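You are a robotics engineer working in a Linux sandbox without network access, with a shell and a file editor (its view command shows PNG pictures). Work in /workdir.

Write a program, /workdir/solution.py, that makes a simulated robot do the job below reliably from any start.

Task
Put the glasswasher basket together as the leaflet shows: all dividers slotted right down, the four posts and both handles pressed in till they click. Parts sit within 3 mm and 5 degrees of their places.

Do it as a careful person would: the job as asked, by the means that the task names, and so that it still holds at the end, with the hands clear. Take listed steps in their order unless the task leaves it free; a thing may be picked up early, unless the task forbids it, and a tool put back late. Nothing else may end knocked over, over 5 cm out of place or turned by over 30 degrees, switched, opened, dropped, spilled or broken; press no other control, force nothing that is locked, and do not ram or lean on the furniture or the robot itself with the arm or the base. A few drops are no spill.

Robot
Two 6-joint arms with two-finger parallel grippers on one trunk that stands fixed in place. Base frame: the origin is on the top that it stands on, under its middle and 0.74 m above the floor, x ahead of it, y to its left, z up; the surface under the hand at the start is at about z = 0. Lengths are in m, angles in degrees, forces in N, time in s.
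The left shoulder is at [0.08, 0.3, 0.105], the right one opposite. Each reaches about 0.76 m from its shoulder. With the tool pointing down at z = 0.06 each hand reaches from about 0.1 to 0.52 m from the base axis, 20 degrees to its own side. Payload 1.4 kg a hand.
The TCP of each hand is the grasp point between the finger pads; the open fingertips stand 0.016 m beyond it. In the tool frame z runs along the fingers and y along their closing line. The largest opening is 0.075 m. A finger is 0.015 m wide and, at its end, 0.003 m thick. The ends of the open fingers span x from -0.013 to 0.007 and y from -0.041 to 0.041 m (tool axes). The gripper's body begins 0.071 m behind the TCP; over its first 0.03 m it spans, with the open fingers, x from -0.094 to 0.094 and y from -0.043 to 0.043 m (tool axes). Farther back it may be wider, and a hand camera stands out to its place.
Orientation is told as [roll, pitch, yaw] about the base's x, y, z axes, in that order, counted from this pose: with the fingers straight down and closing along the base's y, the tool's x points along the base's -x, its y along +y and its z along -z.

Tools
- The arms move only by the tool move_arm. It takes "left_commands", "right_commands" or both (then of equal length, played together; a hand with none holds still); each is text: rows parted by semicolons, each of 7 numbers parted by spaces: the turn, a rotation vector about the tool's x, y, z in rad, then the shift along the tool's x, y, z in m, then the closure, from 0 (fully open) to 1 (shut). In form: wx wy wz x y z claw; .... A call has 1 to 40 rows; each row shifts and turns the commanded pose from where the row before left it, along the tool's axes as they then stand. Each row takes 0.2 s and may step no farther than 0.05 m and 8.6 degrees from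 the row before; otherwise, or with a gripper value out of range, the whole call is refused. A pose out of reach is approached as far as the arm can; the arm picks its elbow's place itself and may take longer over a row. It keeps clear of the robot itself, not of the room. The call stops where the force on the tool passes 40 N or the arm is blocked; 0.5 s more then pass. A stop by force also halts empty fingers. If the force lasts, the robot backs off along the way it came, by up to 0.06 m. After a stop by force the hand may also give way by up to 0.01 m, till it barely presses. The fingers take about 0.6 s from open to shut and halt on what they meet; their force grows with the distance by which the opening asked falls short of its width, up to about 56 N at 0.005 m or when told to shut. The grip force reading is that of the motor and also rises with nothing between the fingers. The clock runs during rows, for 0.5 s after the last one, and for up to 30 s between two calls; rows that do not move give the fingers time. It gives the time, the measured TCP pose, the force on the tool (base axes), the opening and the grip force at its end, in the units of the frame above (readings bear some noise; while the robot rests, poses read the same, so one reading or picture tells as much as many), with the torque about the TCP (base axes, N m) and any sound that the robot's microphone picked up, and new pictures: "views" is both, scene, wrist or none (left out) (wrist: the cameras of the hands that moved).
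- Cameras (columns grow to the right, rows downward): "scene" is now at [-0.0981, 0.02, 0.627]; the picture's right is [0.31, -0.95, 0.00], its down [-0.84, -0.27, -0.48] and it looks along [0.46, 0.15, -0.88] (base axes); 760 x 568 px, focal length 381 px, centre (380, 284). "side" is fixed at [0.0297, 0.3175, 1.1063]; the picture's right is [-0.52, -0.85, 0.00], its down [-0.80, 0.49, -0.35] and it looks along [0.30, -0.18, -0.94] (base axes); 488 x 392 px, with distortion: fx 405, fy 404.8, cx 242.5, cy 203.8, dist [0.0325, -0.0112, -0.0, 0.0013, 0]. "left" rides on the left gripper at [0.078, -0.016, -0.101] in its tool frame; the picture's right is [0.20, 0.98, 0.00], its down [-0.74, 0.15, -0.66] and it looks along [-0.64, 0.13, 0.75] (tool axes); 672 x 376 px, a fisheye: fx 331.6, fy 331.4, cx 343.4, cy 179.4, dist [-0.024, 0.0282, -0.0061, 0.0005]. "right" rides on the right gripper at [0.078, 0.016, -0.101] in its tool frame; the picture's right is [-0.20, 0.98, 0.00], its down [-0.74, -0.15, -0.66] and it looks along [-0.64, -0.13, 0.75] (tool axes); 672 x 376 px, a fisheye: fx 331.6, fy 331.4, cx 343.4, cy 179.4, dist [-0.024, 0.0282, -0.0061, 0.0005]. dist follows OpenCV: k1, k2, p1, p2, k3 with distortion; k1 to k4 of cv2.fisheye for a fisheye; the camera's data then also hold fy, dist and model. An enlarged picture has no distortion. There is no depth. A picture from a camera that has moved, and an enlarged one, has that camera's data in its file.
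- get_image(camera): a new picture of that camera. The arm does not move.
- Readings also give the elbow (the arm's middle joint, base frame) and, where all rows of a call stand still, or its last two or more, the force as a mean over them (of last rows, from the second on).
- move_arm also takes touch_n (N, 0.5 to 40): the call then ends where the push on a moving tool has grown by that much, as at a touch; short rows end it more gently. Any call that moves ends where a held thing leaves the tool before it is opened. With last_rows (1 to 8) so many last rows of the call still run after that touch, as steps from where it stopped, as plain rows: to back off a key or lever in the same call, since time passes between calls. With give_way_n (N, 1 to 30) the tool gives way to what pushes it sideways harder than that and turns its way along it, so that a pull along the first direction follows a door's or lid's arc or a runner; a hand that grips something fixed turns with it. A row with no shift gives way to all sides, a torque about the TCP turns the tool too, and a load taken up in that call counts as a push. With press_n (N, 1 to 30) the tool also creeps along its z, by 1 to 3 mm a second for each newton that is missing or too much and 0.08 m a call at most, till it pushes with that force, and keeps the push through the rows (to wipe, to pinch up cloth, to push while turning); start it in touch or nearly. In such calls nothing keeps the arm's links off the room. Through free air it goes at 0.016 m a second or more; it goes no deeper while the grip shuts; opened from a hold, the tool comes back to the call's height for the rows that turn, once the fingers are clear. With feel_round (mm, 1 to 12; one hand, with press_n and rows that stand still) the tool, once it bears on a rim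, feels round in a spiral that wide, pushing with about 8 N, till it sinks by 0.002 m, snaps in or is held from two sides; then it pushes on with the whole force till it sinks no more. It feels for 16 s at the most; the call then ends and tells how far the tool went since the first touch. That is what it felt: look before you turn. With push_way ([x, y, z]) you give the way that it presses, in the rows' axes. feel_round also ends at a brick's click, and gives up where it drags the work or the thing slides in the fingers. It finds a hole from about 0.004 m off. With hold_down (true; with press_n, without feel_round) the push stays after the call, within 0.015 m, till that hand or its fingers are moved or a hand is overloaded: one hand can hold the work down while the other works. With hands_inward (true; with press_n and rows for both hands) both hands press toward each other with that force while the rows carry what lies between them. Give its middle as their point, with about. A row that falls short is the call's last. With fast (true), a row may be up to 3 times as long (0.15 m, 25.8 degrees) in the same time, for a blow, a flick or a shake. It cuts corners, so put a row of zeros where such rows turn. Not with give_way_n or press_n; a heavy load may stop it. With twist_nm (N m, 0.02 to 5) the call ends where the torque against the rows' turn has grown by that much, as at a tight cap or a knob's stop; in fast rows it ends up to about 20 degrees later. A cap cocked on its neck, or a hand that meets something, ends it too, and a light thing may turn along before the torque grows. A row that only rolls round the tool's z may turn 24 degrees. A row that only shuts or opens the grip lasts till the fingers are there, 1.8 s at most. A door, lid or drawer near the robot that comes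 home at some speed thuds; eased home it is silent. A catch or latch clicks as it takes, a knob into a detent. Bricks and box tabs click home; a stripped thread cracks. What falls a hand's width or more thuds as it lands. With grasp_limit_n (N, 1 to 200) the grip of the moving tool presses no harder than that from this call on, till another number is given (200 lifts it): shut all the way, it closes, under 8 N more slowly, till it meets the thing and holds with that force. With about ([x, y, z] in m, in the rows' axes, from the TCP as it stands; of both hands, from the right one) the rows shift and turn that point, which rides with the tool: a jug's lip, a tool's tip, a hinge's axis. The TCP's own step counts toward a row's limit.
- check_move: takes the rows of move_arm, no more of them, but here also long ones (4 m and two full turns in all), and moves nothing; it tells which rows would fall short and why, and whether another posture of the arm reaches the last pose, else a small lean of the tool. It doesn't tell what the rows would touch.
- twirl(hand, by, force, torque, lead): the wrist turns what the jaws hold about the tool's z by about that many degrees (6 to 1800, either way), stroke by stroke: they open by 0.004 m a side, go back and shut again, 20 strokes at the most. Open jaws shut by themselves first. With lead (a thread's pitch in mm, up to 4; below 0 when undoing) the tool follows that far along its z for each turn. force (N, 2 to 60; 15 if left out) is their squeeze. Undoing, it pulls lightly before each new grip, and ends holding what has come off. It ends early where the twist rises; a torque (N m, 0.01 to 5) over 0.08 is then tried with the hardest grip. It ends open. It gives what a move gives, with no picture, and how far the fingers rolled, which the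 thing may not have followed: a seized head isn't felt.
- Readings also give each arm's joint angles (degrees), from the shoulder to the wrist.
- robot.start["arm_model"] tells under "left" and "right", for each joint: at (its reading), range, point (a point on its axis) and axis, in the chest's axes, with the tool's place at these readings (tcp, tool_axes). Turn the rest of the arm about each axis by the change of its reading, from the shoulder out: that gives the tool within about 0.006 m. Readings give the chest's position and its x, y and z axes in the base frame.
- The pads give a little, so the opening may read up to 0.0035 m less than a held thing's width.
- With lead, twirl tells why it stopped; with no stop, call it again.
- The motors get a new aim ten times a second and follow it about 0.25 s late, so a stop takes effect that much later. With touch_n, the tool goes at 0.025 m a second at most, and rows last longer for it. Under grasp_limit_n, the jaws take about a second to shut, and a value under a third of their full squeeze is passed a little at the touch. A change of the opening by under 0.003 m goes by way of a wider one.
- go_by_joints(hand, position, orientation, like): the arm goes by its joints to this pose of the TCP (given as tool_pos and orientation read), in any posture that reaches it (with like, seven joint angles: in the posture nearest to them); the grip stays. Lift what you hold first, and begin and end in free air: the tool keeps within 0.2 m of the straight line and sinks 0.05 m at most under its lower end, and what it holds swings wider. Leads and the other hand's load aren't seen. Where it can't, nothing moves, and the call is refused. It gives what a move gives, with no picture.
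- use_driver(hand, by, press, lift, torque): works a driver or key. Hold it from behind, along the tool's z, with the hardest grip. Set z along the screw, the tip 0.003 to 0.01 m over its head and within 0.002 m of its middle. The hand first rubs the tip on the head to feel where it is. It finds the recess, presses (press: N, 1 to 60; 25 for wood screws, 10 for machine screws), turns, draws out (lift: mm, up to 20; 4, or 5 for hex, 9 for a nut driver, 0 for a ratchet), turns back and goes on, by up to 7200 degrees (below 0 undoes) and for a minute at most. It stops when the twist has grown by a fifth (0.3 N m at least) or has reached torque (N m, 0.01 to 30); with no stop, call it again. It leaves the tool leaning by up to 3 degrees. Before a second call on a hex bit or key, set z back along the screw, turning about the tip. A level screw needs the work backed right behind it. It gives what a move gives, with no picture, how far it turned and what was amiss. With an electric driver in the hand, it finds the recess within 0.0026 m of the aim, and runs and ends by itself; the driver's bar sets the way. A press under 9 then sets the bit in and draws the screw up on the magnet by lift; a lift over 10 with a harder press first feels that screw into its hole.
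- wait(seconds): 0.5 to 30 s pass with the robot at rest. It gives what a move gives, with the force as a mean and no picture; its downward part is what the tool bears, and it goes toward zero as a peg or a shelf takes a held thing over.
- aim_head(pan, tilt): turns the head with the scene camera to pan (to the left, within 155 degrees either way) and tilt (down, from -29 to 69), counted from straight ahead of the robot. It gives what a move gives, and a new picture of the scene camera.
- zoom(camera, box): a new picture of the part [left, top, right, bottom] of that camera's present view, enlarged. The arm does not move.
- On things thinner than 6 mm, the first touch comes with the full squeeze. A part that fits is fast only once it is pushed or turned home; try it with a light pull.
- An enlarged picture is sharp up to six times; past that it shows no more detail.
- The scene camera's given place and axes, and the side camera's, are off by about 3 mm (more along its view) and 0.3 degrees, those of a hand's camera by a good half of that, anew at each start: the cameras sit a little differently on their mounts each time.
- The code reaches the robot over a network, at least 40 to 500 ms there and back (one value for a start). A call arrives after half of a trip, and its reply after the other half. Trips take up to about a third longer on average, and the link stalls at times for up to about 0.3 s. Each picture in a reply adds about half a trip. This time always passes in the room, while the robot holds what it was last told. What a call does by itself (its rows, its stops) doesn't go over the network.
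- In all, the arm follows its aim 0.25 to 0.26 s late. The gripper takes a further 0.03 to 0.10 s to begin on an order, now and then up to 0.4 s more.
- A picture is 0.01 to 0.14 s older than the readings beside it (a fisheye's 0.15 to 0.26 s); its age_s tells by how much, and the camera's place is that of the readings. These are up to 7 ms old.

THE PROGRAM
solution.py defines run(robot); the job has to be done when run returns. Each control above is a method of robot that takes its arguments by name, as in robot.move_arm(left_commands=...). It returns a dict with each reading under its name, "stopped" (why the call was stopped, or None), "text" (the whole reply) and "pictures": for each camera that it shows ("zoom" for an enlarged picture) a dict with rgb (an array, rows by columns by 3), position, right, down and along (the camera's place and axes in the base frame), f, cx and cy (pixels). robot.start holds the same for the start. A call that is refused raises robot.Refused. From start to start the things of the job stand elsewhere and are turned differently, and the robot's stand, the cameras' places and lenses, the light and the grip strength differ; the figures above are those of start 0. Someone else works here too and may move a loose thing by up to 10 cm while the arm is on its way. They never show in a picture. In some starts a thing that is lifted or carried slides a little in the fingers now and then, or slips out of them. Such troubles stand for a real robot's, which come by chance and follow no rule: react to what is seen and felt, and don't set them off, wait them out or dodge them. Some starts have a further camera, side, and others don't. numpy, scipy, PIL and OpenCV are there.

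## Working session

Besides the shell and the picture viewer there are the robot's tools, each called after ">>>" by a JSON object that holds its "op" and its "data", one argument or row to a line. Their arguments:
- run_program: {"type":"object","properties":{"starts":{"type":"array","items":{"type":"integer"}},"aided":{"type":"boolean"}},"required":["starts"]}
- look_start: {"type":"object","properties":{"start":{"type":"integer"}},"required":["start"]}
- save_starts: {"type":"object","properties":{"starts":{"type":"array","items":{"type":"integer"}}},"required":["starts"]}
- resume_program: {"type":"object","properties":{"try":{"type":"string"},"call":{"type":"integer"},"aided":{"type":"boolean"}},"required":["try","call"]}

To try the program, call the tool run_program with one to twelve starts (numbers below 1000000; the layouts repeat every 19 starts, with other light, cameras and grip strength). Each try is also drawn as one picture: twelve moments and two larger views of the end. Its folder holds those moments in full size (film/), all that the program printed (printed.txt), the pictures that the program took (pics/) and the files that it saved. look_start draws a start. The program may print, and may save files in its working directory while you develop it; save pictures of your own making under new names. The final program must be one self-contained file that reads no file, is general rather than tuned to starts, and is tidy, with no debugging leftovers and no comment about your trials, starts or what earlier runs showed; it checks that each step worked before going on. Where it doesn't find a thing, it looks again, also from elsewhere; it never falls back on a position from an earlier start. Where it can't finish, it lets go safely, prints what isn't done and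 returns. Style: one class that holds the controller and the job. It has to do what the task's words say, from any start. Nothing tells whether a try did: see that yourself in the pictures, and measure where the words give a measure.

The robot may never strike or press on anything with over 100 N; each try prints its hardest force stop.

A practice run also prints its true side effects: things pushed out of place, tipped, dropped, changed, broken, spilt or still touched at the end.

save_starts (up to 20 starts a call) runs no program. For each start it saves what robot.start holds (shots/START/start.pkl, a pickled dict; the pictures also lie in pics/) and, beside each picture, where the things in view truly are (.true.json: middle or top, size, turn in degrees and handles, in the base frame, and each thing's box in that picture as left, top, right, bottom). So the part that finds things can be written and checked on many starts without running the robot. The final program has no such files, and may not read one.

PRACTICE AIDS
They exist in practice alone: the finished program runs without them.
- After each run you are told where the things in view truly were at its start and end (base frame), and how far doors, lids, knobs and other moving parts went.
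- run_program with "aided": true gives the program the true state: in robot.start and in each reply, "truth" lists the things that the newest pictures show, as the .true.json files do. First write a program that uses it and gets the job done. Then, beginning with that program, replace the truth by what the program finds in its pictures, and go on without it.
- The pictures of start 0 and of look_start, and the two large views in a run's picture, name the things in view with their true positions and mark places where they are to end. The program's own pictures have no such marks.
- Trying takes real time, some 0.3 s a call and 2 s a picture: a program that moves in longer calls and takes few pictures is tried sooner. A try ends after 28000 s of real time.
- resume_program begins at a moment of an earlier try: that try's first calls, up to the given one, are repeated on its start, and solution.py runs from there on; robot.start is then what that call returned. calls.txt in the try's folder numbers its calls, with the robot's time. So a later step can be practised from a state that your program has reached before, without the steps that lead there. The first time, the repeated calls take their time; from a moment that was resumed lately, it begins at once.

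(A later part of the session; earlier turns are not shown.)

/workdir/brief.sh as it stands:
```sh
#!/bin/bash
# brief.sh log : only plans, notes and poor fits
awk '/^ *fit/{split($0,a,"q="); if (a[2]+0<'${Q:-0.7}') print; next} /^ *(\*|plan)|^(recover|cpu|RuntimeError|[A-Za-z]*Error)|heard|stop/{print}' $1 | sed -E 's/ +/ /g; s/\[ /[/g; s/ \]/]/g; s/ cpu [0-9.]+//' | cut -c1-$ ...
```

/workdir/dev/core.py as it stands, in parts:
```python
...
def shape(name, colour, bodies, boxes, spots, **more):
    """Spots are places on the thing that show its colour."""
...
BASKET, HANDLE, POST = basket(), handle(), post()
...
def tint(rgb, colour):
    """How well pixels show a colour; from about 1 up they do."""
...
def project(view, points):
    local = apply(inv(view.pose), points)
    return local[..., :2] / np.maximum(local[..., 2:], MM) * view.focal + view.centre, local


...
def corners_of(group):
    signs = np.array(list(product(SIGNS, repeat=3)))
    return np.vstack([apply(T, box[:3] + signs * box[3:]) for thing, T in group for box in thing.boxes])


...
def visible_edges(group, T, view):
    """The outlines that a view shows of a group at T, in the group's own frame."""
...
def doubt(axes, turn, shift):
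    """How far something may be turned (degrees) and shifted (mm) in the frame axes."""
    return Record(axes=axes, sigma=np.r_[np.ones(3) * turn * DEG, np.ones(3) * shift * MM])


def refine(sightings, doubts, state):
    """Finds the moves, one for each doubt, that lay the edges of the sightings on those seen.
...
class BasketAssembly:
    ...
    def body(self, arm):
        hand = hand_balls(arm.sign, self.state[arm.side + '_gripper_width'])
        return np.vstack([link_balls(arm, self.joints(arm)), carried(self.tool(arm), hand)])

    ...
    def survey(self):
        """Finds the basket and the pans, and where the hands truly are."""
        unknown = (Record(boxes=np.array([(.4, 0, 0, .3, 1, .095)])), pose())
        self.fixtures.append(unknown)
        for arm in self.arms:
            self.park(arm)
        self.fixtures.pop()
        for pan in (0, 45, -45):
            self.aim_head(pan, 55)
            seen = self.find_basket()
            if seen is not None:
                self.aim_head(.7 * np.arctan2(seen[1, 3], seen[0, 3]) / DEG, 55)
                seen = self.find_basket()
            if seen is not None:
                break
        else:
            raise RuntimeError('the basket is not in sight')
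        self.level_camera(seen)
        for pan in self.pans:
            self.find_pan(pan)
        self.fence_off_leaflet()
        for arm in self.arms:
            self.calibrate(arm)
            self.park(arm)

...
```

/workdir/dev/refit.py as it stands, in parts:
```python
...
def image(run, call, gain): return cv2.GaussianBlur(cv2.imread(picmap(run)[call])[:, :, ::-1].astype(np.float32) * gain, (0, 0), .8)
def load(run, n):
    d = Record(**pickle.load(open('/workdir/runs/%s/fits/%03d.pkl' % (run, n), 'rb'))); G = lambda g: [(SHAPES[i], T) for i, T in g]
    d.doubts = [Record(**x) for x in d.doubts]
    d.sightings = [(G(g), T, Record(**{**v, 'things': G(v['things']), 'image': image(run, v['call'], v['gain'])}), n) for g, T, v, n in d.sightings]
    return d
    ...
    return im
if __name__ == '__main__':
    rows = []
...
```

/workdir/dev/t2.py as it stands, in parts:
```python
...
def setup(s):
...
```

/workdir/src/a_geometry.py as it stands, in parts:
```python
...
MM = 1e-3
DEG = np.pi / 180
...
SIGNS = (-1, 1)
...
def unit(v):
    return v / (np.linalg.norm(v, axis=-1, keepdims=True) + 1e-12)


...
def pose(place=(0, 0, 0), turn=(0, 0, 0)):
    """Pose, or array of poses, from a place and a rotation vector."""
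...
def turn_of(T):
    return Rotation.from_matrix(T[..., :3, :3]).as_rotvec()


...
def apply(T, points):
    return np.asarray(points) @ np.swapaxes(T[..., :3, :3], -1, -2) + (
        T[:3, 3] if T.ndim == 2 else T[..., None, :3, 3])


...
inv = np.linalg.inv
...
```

View /tmp/m.png

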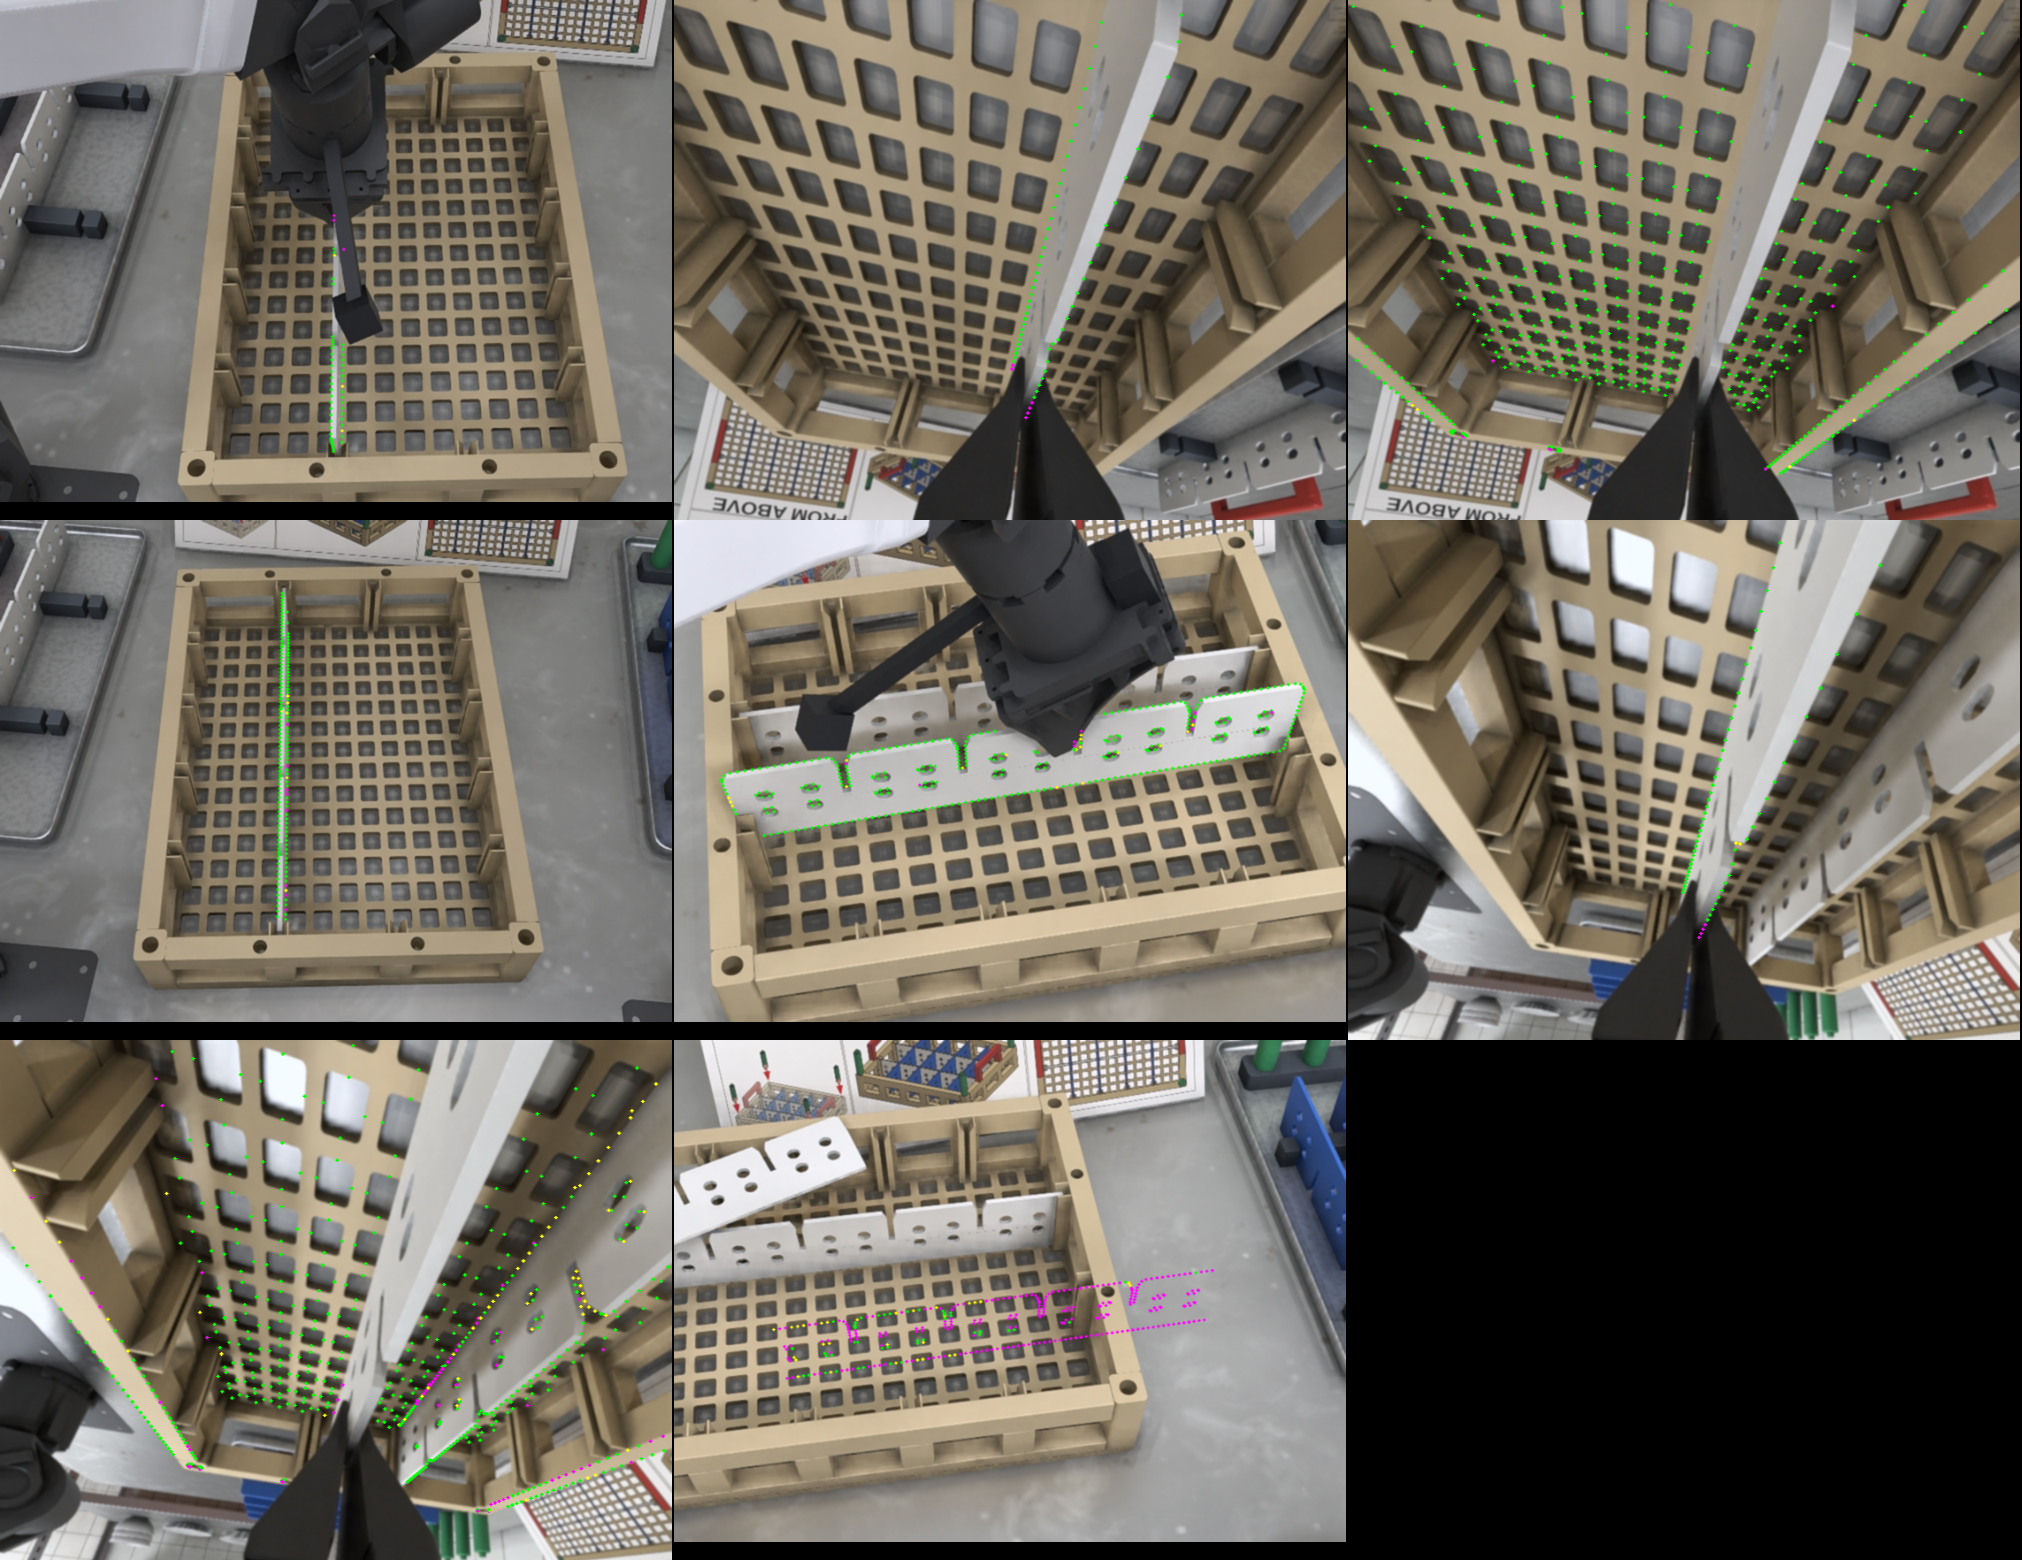

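```bash
cd /workdir
export OMP_NUM_THREADS=1 && cat > dev/t6.py <<'E'
from refit import *
import re,time
def likely(sightings, doubts, count):
    random = np.random.default_rng(0)
    sigma = np.array([d.sigma for d in doubts])
    probes = []
    for group, guess, view, senses in sightings:
        edges = visible_edges(group, guess, view)
        edges = edges[edges[:, 10] > 0]
        pix,loc=project(view,apply(guess,edges[:,:3]))
        size=np.array(view.image.shape[1::-1])
        edges=edges[(np.abs(pix-size/2)<size*.6).all(1)&(loc[:,2]>.02)]
        edges = edges[::len(edges) // 120 + 1]
        small = cv2.resize(view.image, None, fx=.25, fy=.25, interpolation=cv2.INTER_AREA)
        masks = []
        for thing,_ in group:
            m=np.clip(tint(small, thing.colour), 0, 1)
            if thing is BASKET: m=m*small.mean(2); m=m/(np.percentile(m,97)+1)
            masks.append(cv2.copyMakeBorder(cv2.GaussianBlur(m,(0,0),SIG),1,1,1,1,cv2.BORDER_REPLICATE))
        probes.append((edges, np.array(masks)))
    states = random.normal(size=(N, len(doubts), 6)) * sigma
    for spread in (.4, .25, .15, 0):
        moves = [d.axes @ pose(states[:, i, 3:], states[:, i, :3]) @ inv(d.axes) for i, d in enumerate(doubts)]
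        score = -.002*((states/sigma)**2).sum((1,2))
        for (group, guess, view, senses), (edges, masks) in zip(sightings, probes):
            T = reduce(np.matmul, [*map(np.linalg.matrix_power, moves, senses), guess])
            for side in SIGNS:
                pix = project(view, apply(T, edges[:, :3] + side * D * edges[:, 6:9]))[0] / 4 + 1
                col, row = (np.clip(pix[..., i], 0, masks.shape[2 - i] - 1).astype(int) for i in (0, 1))
                score -= side * masks[edges[:, 9].astype(int), row, col].mean(1)
        best = states[np.argsort(-score)[:N//25]]
        states = np.repeat(best, 25, 0) + random.normal(size=states.shape) * sigma * spread
    chosen=[]
    for s in best:
        if all(np.abs((s-c)/sigma).max()>.6 for c in chosen): chosen.append(s)
    return chosen[:count]
def solve2(sightings,doubts,enough=.7,tries=8):
    best = refine(sightings, doubts, np.zeros((len(doubts), 6))); n=0
    if best.quality<enough:
        for s in likely(sightings,doubts,tries):
            n+=1
            best=max(best,refine(sightings,doubts,s),key=lambda r:r.quality)
            if best.quality>=enough: break
    best.n=n
    return best
N,SIG,D=2000,1.5,.005
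if __name__=='__main__':
    cases=[]
    for f in sorted(glob.glob('/workdir/runs/013*/log.txt')):
        run=f.split('/')[-2]; t=open(f).read().split('fetch')[0].split('calibrate',1)[1]
        cases+=[(run,int(n)) for n in re.findall(r'fit (\d+) basket',t)]
    rs=np.random.default_rng(1); tot=[]
    for run,n in cases:
        d=load(run,n); t=time.time(); r=solve2(d.sightings,d.doubts); t=time.time()-t
        o=[]
        if r.quality>.7:
            g,T,v,s=d.sightings[0]
            for k in range(4):
                A=d.doubts[0].axes; E=A@pose(rs.normal(size=3)*.005,unit(rs.normal(size=3))*rs.uniform(3,7)*DEG)@inv(A)
                q=solve2([(g,E@r.pose,v,s)],d.doubts); o.append(q.n if q.quality>.7 else 99)
        tot+=o; print(run,n,'%.2f -> %.2f'%(d.quality,r.quality),r.n,'%.1fs'%t,o)
    print(np.bincount(np.minimum(tot,10)))
E
cd dev; python3 t6.py
```

```text
013_start0 5 0.37 -> 0.92 1 0.2s [1, 1, 1, 1]
013_start0 6 0.38 -> 0.94 1 0.2s [1, 1, 1, 1]
013_start0 7 0.32 -> 0.96 1 0.2s [1, 0, 1, 1]
013_start11 5 0.93 -> 0.93 0 0.0s [1, 1, 1, 1]
013_start11 6 0.77 -> 0.77 0 0.0s [1, 1, 1, 1]
013_start16 5 0.94 -> 0.95 1 0.2s [1, 1, 1, 1]
013_start16 6 0.71 -> 0.72 2 0.2s [1, 1, 1, 2]
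013_start17 5 0.88 -> 0.87 1 0.2s [1, 1, 1, 1]
013_start17 6 0.88 -> 0.88 1 0.2s [1, 1, 1, 1]
013_start2 5 0.94 -> 0.94 0 0.0s [1, 1, 1, 1]
013_start2 6 0.48 -> 0.97 1 0.2s [1, 1, 1, 1]
013_start2 7 0.49 -> 0.96 1 0.2s [1, 0, 1, 1]
013_start2 8 0.95 -> 0.96 1 0.2s [1, 1, 1, 1]
013_start5 5 0.91 -> 0.91 0 0.0s [1, 1, 0, 1]
013_start5 6 0.89 -> 0.89 0 0.1s [1, 1, 1, 1]
013_start6 5 0.39 -> 0.84 1 0.2s [0, 0, 1, 1]
013_start6 6 0.41 -> 0.85 1 0.2s [1, 1, 1, 1]
013_start6 7 0.49 -> 0.84 1 0.2s [1, 1, 1, 1]
013_start7 5 0.41 -> 0.83 1 0.2s [1, 1, 1, 1]
013_start7 6 0.91 -> 0.91 1 0.2s [1, 1, 0, 1]
013_start7 7 0.91 -> 0.91 0 0.0s [1, 1, 1, 1]
[ 6 77  1]
```

```bash
cd /workdir/dev && export OMP_NUM_THREADS=1 && cat > t7.py <<'E'
import t6
from t6 import *
import collections
rs=np.random.default_rng(1); res=collections.defaultdict(list)
for run in sys.argv[1:]:
    files=sorted(glob.glob('/workdir/runs/%s/fits/[0-9]*.pkl'%run))
    for f in files[::2]:
        n=int(os.path.basename(f)[:3]); d=load(run,n)
        if d.quality<.7: continue
        key=(d.sightings[0][0][0][0].name[:5],len(d.sightings),d.sightings[0][3][0])
        if len(res[key])>=12*(1+sys.argv[1:].index(run)): continue
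        if len(d.doubts)==2: doubts=[doubt(d.doubts[0].axes,1.5,6),doubt(d.doubts[1].axes,(1,6,1),(5,1.5,5))]
        elif key[2]==-1: doubts=[doubt(d.doubts[0].axes,1.5,7)]
        else: doubts=[doubt(d.doubts[0].axes,(.3,.3,2),(8,8,1))]
        mv=[x.axes@pose(s[3:],s[:3])@inv(x.axes) for x in doubts for s in [rs.normal(size=6)*x.sigma]]
        S=[(g,reduce(np.matmul,[*map(np.linalg.matrix_power,mv,n_),P]),v,n_) for (g,T,v,n_),P in zip(d.sightings,d.places)]
        out=[]
        for fn,tr in ((solve,20),(solve2,6)):
            t=time.time(); r=fn(S,doubts,.7,tr); t=time.time()-t
            c=corners_of(S[0][0]).mean(0)
            out+=[np.linalg.norm(apply(r.pose,c)-apply(d.places[0],c))/MM<4 and r.quality>.6,t]
        res[key].append(out)
for k,v in res.items(): print(k,len(v),np.mean(v,0))
E
python3 t7.py 013_start11 013_start2 013_start16
```

```text
('baske', 1, 1) 36 [0.94 0.15 1.   0.09]
('rack', 1, 1) 15 [1.   0.19 1.   0.17]
('baske', 1, -1) 3 [1.   0.04 1.   0.05]
('long ', 1, -1) 6 [1.   0.15 1.   0.22]
('long ', 3, 1) 20 [0.6  0.51 0.7  0.35]
('long ', 1, 1) 4 [0.5  0.03 0.5  0.04]
('cross', 1, -1) 11 [0.91 0.32 1.   0.19]
('cross', 3, 1) 26 [0.81 0.56 0.92 0.34]
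('cross', 1, 1) 6 [0.67 0.03 0.5  0.05]
('handl', 1, -1) 2 [1.   0.17 1.   0.1 ]
('handl', 3, 1) 4 [1.   0.26 1.   0.36]
('handl', 1, 1) 1 [1.   0.01 1.   0.01]
('post', 1, -1) 4 [0.75 0.34 1.   0.11]
('post', 3, 1) 8 [0.38 0.36 0.5  0.41]
('post', 1, 1) 2 [1.   0.04 1.   0.05]
```

```bash
cd /workdir/dev && export OMP_NUM_THREADS=1 && cat > t8.py <<'E'
import t6
from t6 import *
rs=np.random.default_rng(1)
for run,ns in (('013_start11',(142,144,156,158,170,172,184,186,13,15,19)),):
    for n in ns:
        d=load(run,n)
        if len(d.doubts)!=2: continue
        print(n,d.sightings[0][0][0][0].name,'%.2f'%d.quality)
        for k in range(4):
            doubts=[doubt(d.doubts[0].axes,1.5,6),doubt(d.doubts[1].axes,(1,6,1),(5,1.5,5))]
            mv=[x.axes@pose(s[3:],s[:3])@inv(x.axes) for x in doubts for s in [rs.normal(size=6)*x.sigma]]
            S=[(g,reduce(np.matmul,[*map(np.linalg.matrix_power,mv,n_),P]),v,n_) for (g,T,v,n_),P in zip(d.sightings,d.places)]
            r=solve2(S,doubts,.7,6); e=inv(d.places[0])@r.pose
            print('    ',r.n,'%.2f'%r.quality,r.shares,[int(m.telling.sum()) for m in r.matches],e[:3,3]/MM,turn_of(e)/DEG)
E
python3 t8.py; cd ..; python3 dev/refit.py 013_start11 144 158
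```

```text
142 post 0.78
     0 0.78 [0.73 0.72 0.87] [26, 101, 203] [-0.02  0.02  0.23] [-0.09 -0.06 -0.18]
     0 0.78 [0.77 0.72 0.85] [26, 101, 203] [0.07 0.   0.1 ] [-0.23 -0.26  0.36]
     1 0.82 [0.88 0.76 0.86] [25, 101, 204] [ 0.54 -0.05 -0.23] [-0.65 -1.44 -0.9 ]
     0 0.81 [0.81 0.76 0.86] [27, 100, 204] [ 0.37 -0.17  0.08] [-0.36 -0.67 -0.01]
144 post 0.79
     0 0.77 [0.62 0.76 0.88] [37, 102, 193] [ 0.19 -0.08  0.16] [-0.16 -0.32 -1.04]
     1 0.80 [0.7  0.81 0.86] [37, 99, 192] [ 0.12 -0.39 -0.37] [-0.35  0.02  1.34]
     0 0.76 [0.63 0.75 0.88] [35, 102, 194] [0.07 0.06 0.77] [ 0.05 -0.27 -0.61]
     0 0.78 [0.69 0.75 0.87] [36, 102, 193] [0.08 0.12 0.46] [-0.37 -0.58 -0.28]
170 post 0.84
     0 0.83 [0.88 0.78 0.83] [73, 100, 593] [0.09 0.03 0.31] [ 0.03 -0.05 -0.68]
     0 0.83 [0.89 0.77 0.82] [73, 100, 593] [ 0.   -0.02 -0.01] [-0.   -0.06  0.51]
     1 0.85 [0.9  0.82 0.82] [72, 100, 594] [-0.08 -0.03 -0.15] [-0.04  0.06  1.33]
     0 0.84 [0.92 0.79 0.82] [73, 100, 598] [0.2  0.07 0.35] [ 0.04 -0.12  0.68]
172 post 0.86
     0 0.85 [0.88 0.83 0.85] [74, 100, 557] [0.14 0.01 0.57] [ 0.   -0.11  0.05]
     1 0.83 [0.89 0.76 0.85] [74, 100, 556] [-0.11 -0.09 -0.33] [-0.04 -0.05 -0.05]
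     0 0.85 [0.88 0.81 0.86] [74, 100, 553] [ 0.01 -0.01  0.14] [-0.04  0.04  1.79]
     1 0.87 [0.92 0.84 0.85] [74, 100, 555] [ 0.01 -0.   -0.05] [ 0.05 -0.12  1.67]
13 long divider 0.94
     1 0.94 [0.94 0.94 0.94] [71, 64, 203] [ 1.05  0.21 -0.78] [ 0.08 -0.86  0.02]
     1 0.92 [0.93 0.89 0.94] [71, 66, 203] [-0.08  0.08  1.11] [ 0.13 -0.29  0.  ]
     0 0.90 [0.93 0.83 0.94] [70, 69, 203] [ 2.11 -0.09  0.99] [ 0.03 -0.68 -0.08]
     0 0.93 [0.92 0.94 0.94] [72, 66, 203] [ 0.63 -0.19 -0.01] [-0.07 -0.81 -0.08]
15 long divider 0.93
     1 0.93 [0.92 0.94 0.91] [66, 66, 199] [-0.17  0.03  0.58] [ 0.05 -0.14  0.  ]
     0 0.92 [0.91 0.94 0.91] [67, 65, 199] [ 0.12 -0.06  0.53] [ 0.01 -0.39 -0.04]
     0 0.79 [0.65 0.83 0.88] [66, 66, 203] [-30.79  -0.05   0.63] [-0.05 -0.32 -0.04]
     0 0.93 [0.92 0.94 0.91] [66, 65, 199] [-0.37 -0.06  0.07] [-0.02  0.24 -0.02]
19 long divider 0.91
     1 0.90 [0.88 0.89 0.93] [56, 65, 123] [ 0.71 -0.14  0.16] [-0.1  -0.52 -0.05]
     0 0.91 [0.89 0.91 0.93] [55, 65, 123] [ 0.02  0.02 -0.01] [ 0.01 -0.01  0.  ]
     1 0.79 [0.71 0.72 0.93] [52, 78, 123] [ 7.97 -0.21 -0.94] [-0.03  0.56 -0.09]
     0 0.83 [0.81 0.74 0.93] [54, 70, 123] [3.58 0.12 0.77] [ 0.06 -0.31 -0.03]
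144 0.7866586012363215 0.7866586012363215 [0.68 0.77 0.89]
158 0.8055077452667814 0.8055077452667814 [0.81]
```

View /tmp/m.png

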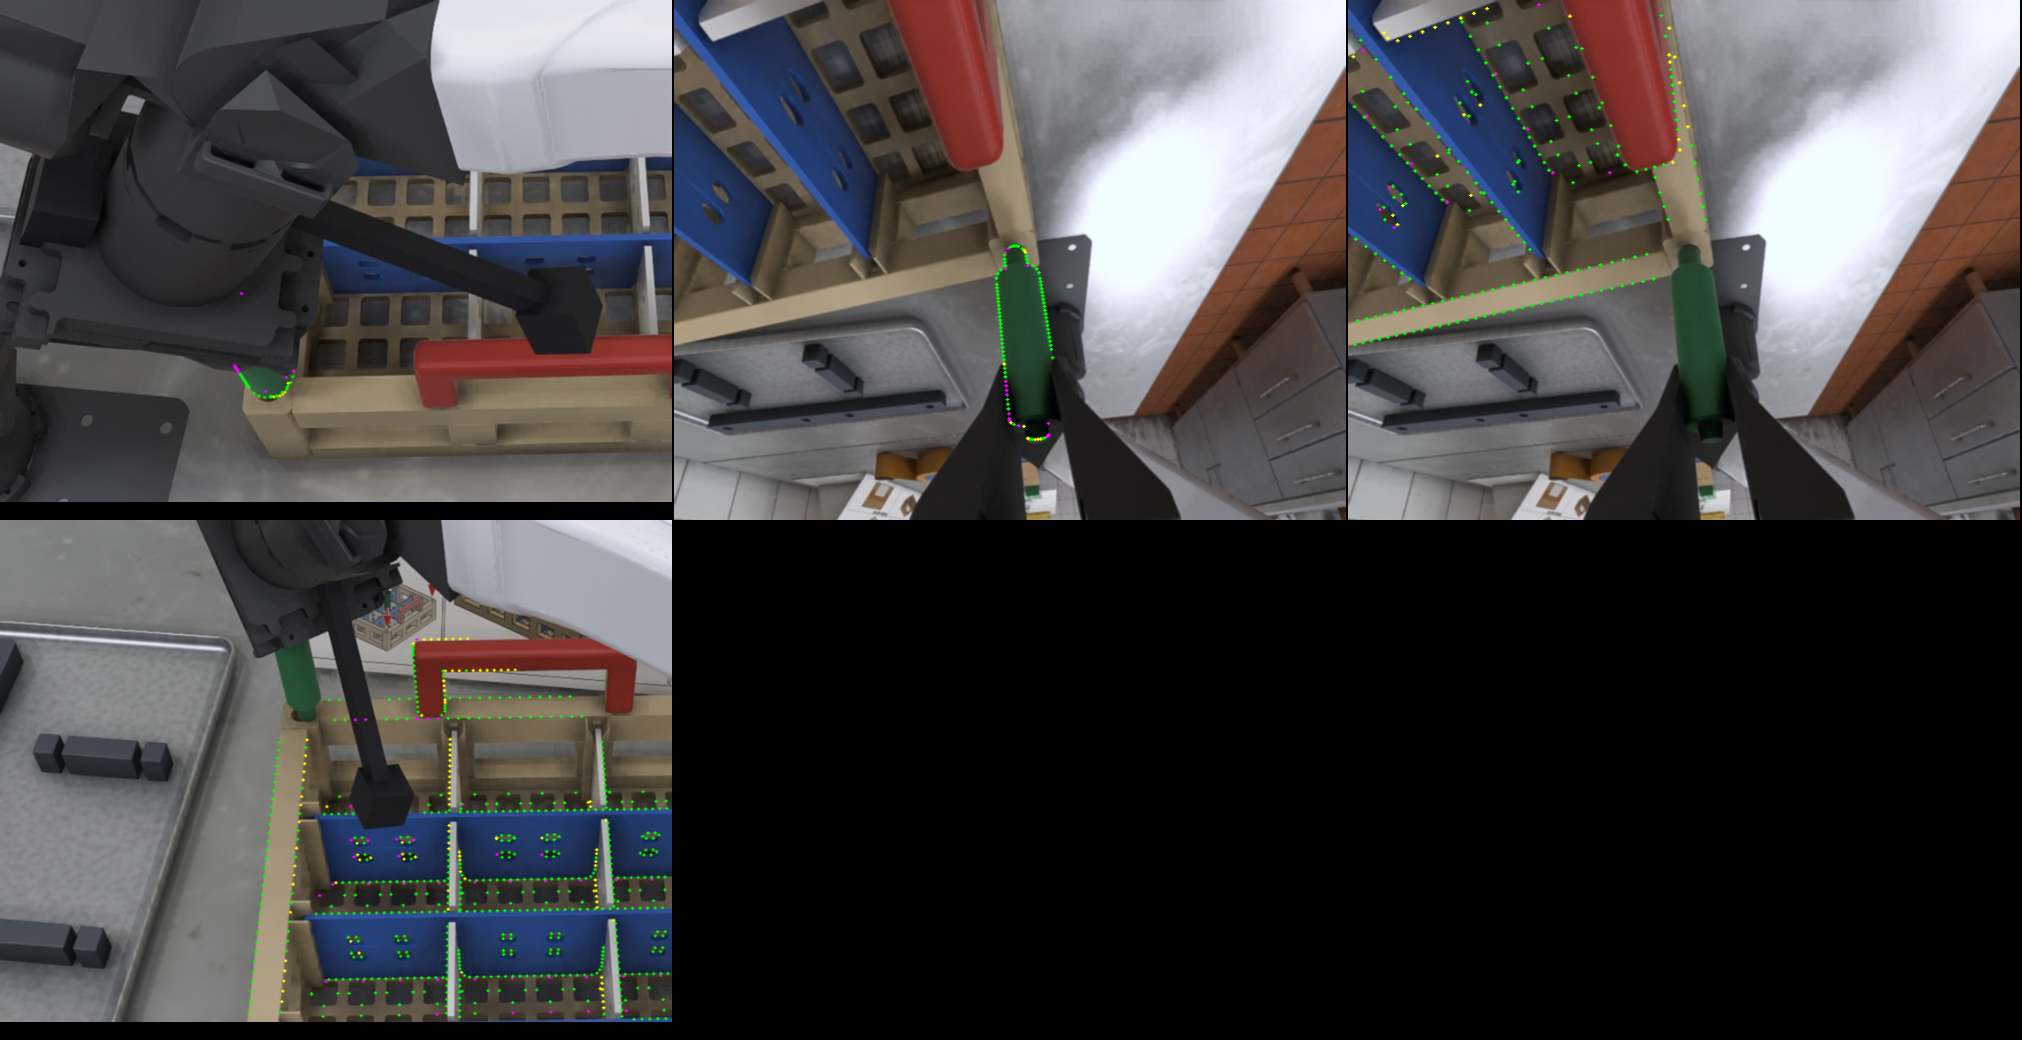

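```bash
cd /workdir/dev && export OMP_NUM_THREADS=1 && cat > t9.py <<'E'
from t2 import *
job=setup(16)
for n,h,w,st in pickle.load(open('/workdir/runs/013_start16/moves.pkl','rb')):
    if n>190:
        job.state=st; L,R=job.arms; a,b=job.body(L),job.body(R)
        D=cdist(a[:,:3],b[:,:3])-a[:,3:]-b[:,3]; i,j=np.unravel_index(D.argmin(),D.shape)
        print(n,h,st['left_tool_pos'],st['left_joint angles'],'gap %.0f'%(D.min()*1e3),i,j,a[i],b[j],[l[50:] for l in st['text'].split('\n') if 'reach' in l])
E
python3 t9.py
```

```text
195 left [0.1309, -0.2393, 0.098] [85.6, 51.7, 0.0, 38.1, 64.3, 108.0, 31.8] gap -3 52 1 [ 0.119 -0.258  0.121  0.007] [ 0.079 -0.306  0.105  0.06 ] []
197 left [0.1296, -0.241, 0.0952] [85.8, 48.3, 0.0, 45.6, 58.2, 108.2, 31.9] gap -5 52 1 [ 0.117 -0.259  0.119  0.007] [ 0.079 -0.306  0.105  0.06 ] []
199 left [0.1316, -0.246, 0.0901] [85.7, 48.3, 0.0, 47.1, 55.7, 108.2, 31.9] gap -8 61 1 [ 0.111 -0.257  0.125  0.01 ] [ 0.079 -0.306  0.105  0.06 ] ['rm can: row 2 (row 2: the arm would meet the other arm; short by 0.006 m and 0.0 degrees)']
200 left [0.1316, -0.246, 0.0902] [85.7, 48.3, 0.0, 47.1, 55.7, 108.2, 31.9] gap -8 61 1 [ 0.111 -0.257  0.125  0.01 ] [ 0.079 -0.306  0.105  0.06 ] ['rm can: row 1 (row 1: the arm would meet the other arm; short by 0.009 m and 0.0 degrees)']
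201 left [0.1211, -0.234, 0.1642] [86.7, 53.9, 0.0, 18.9, 77.3, 108.3, 32.1] gap 9 15 10 [ 0.092 -0.251  0.363  0.04 ] [ 0.041 -0.294  0.429  0.045] ["rm can: row 8 (row 8: the arm can't take that pose from this posture; short by 0.011 m and 0.0 degrees)"]
202 left [0.2966, 0.3216, 0.3936] [-15.5, -46.2, 0.0, 104.6, 39.0, 75.0, -0.5] gap 417 6 6 [-0.104  0.254  0.288  0.045] [-0.091 -0.252  0.3    0.045] []
```

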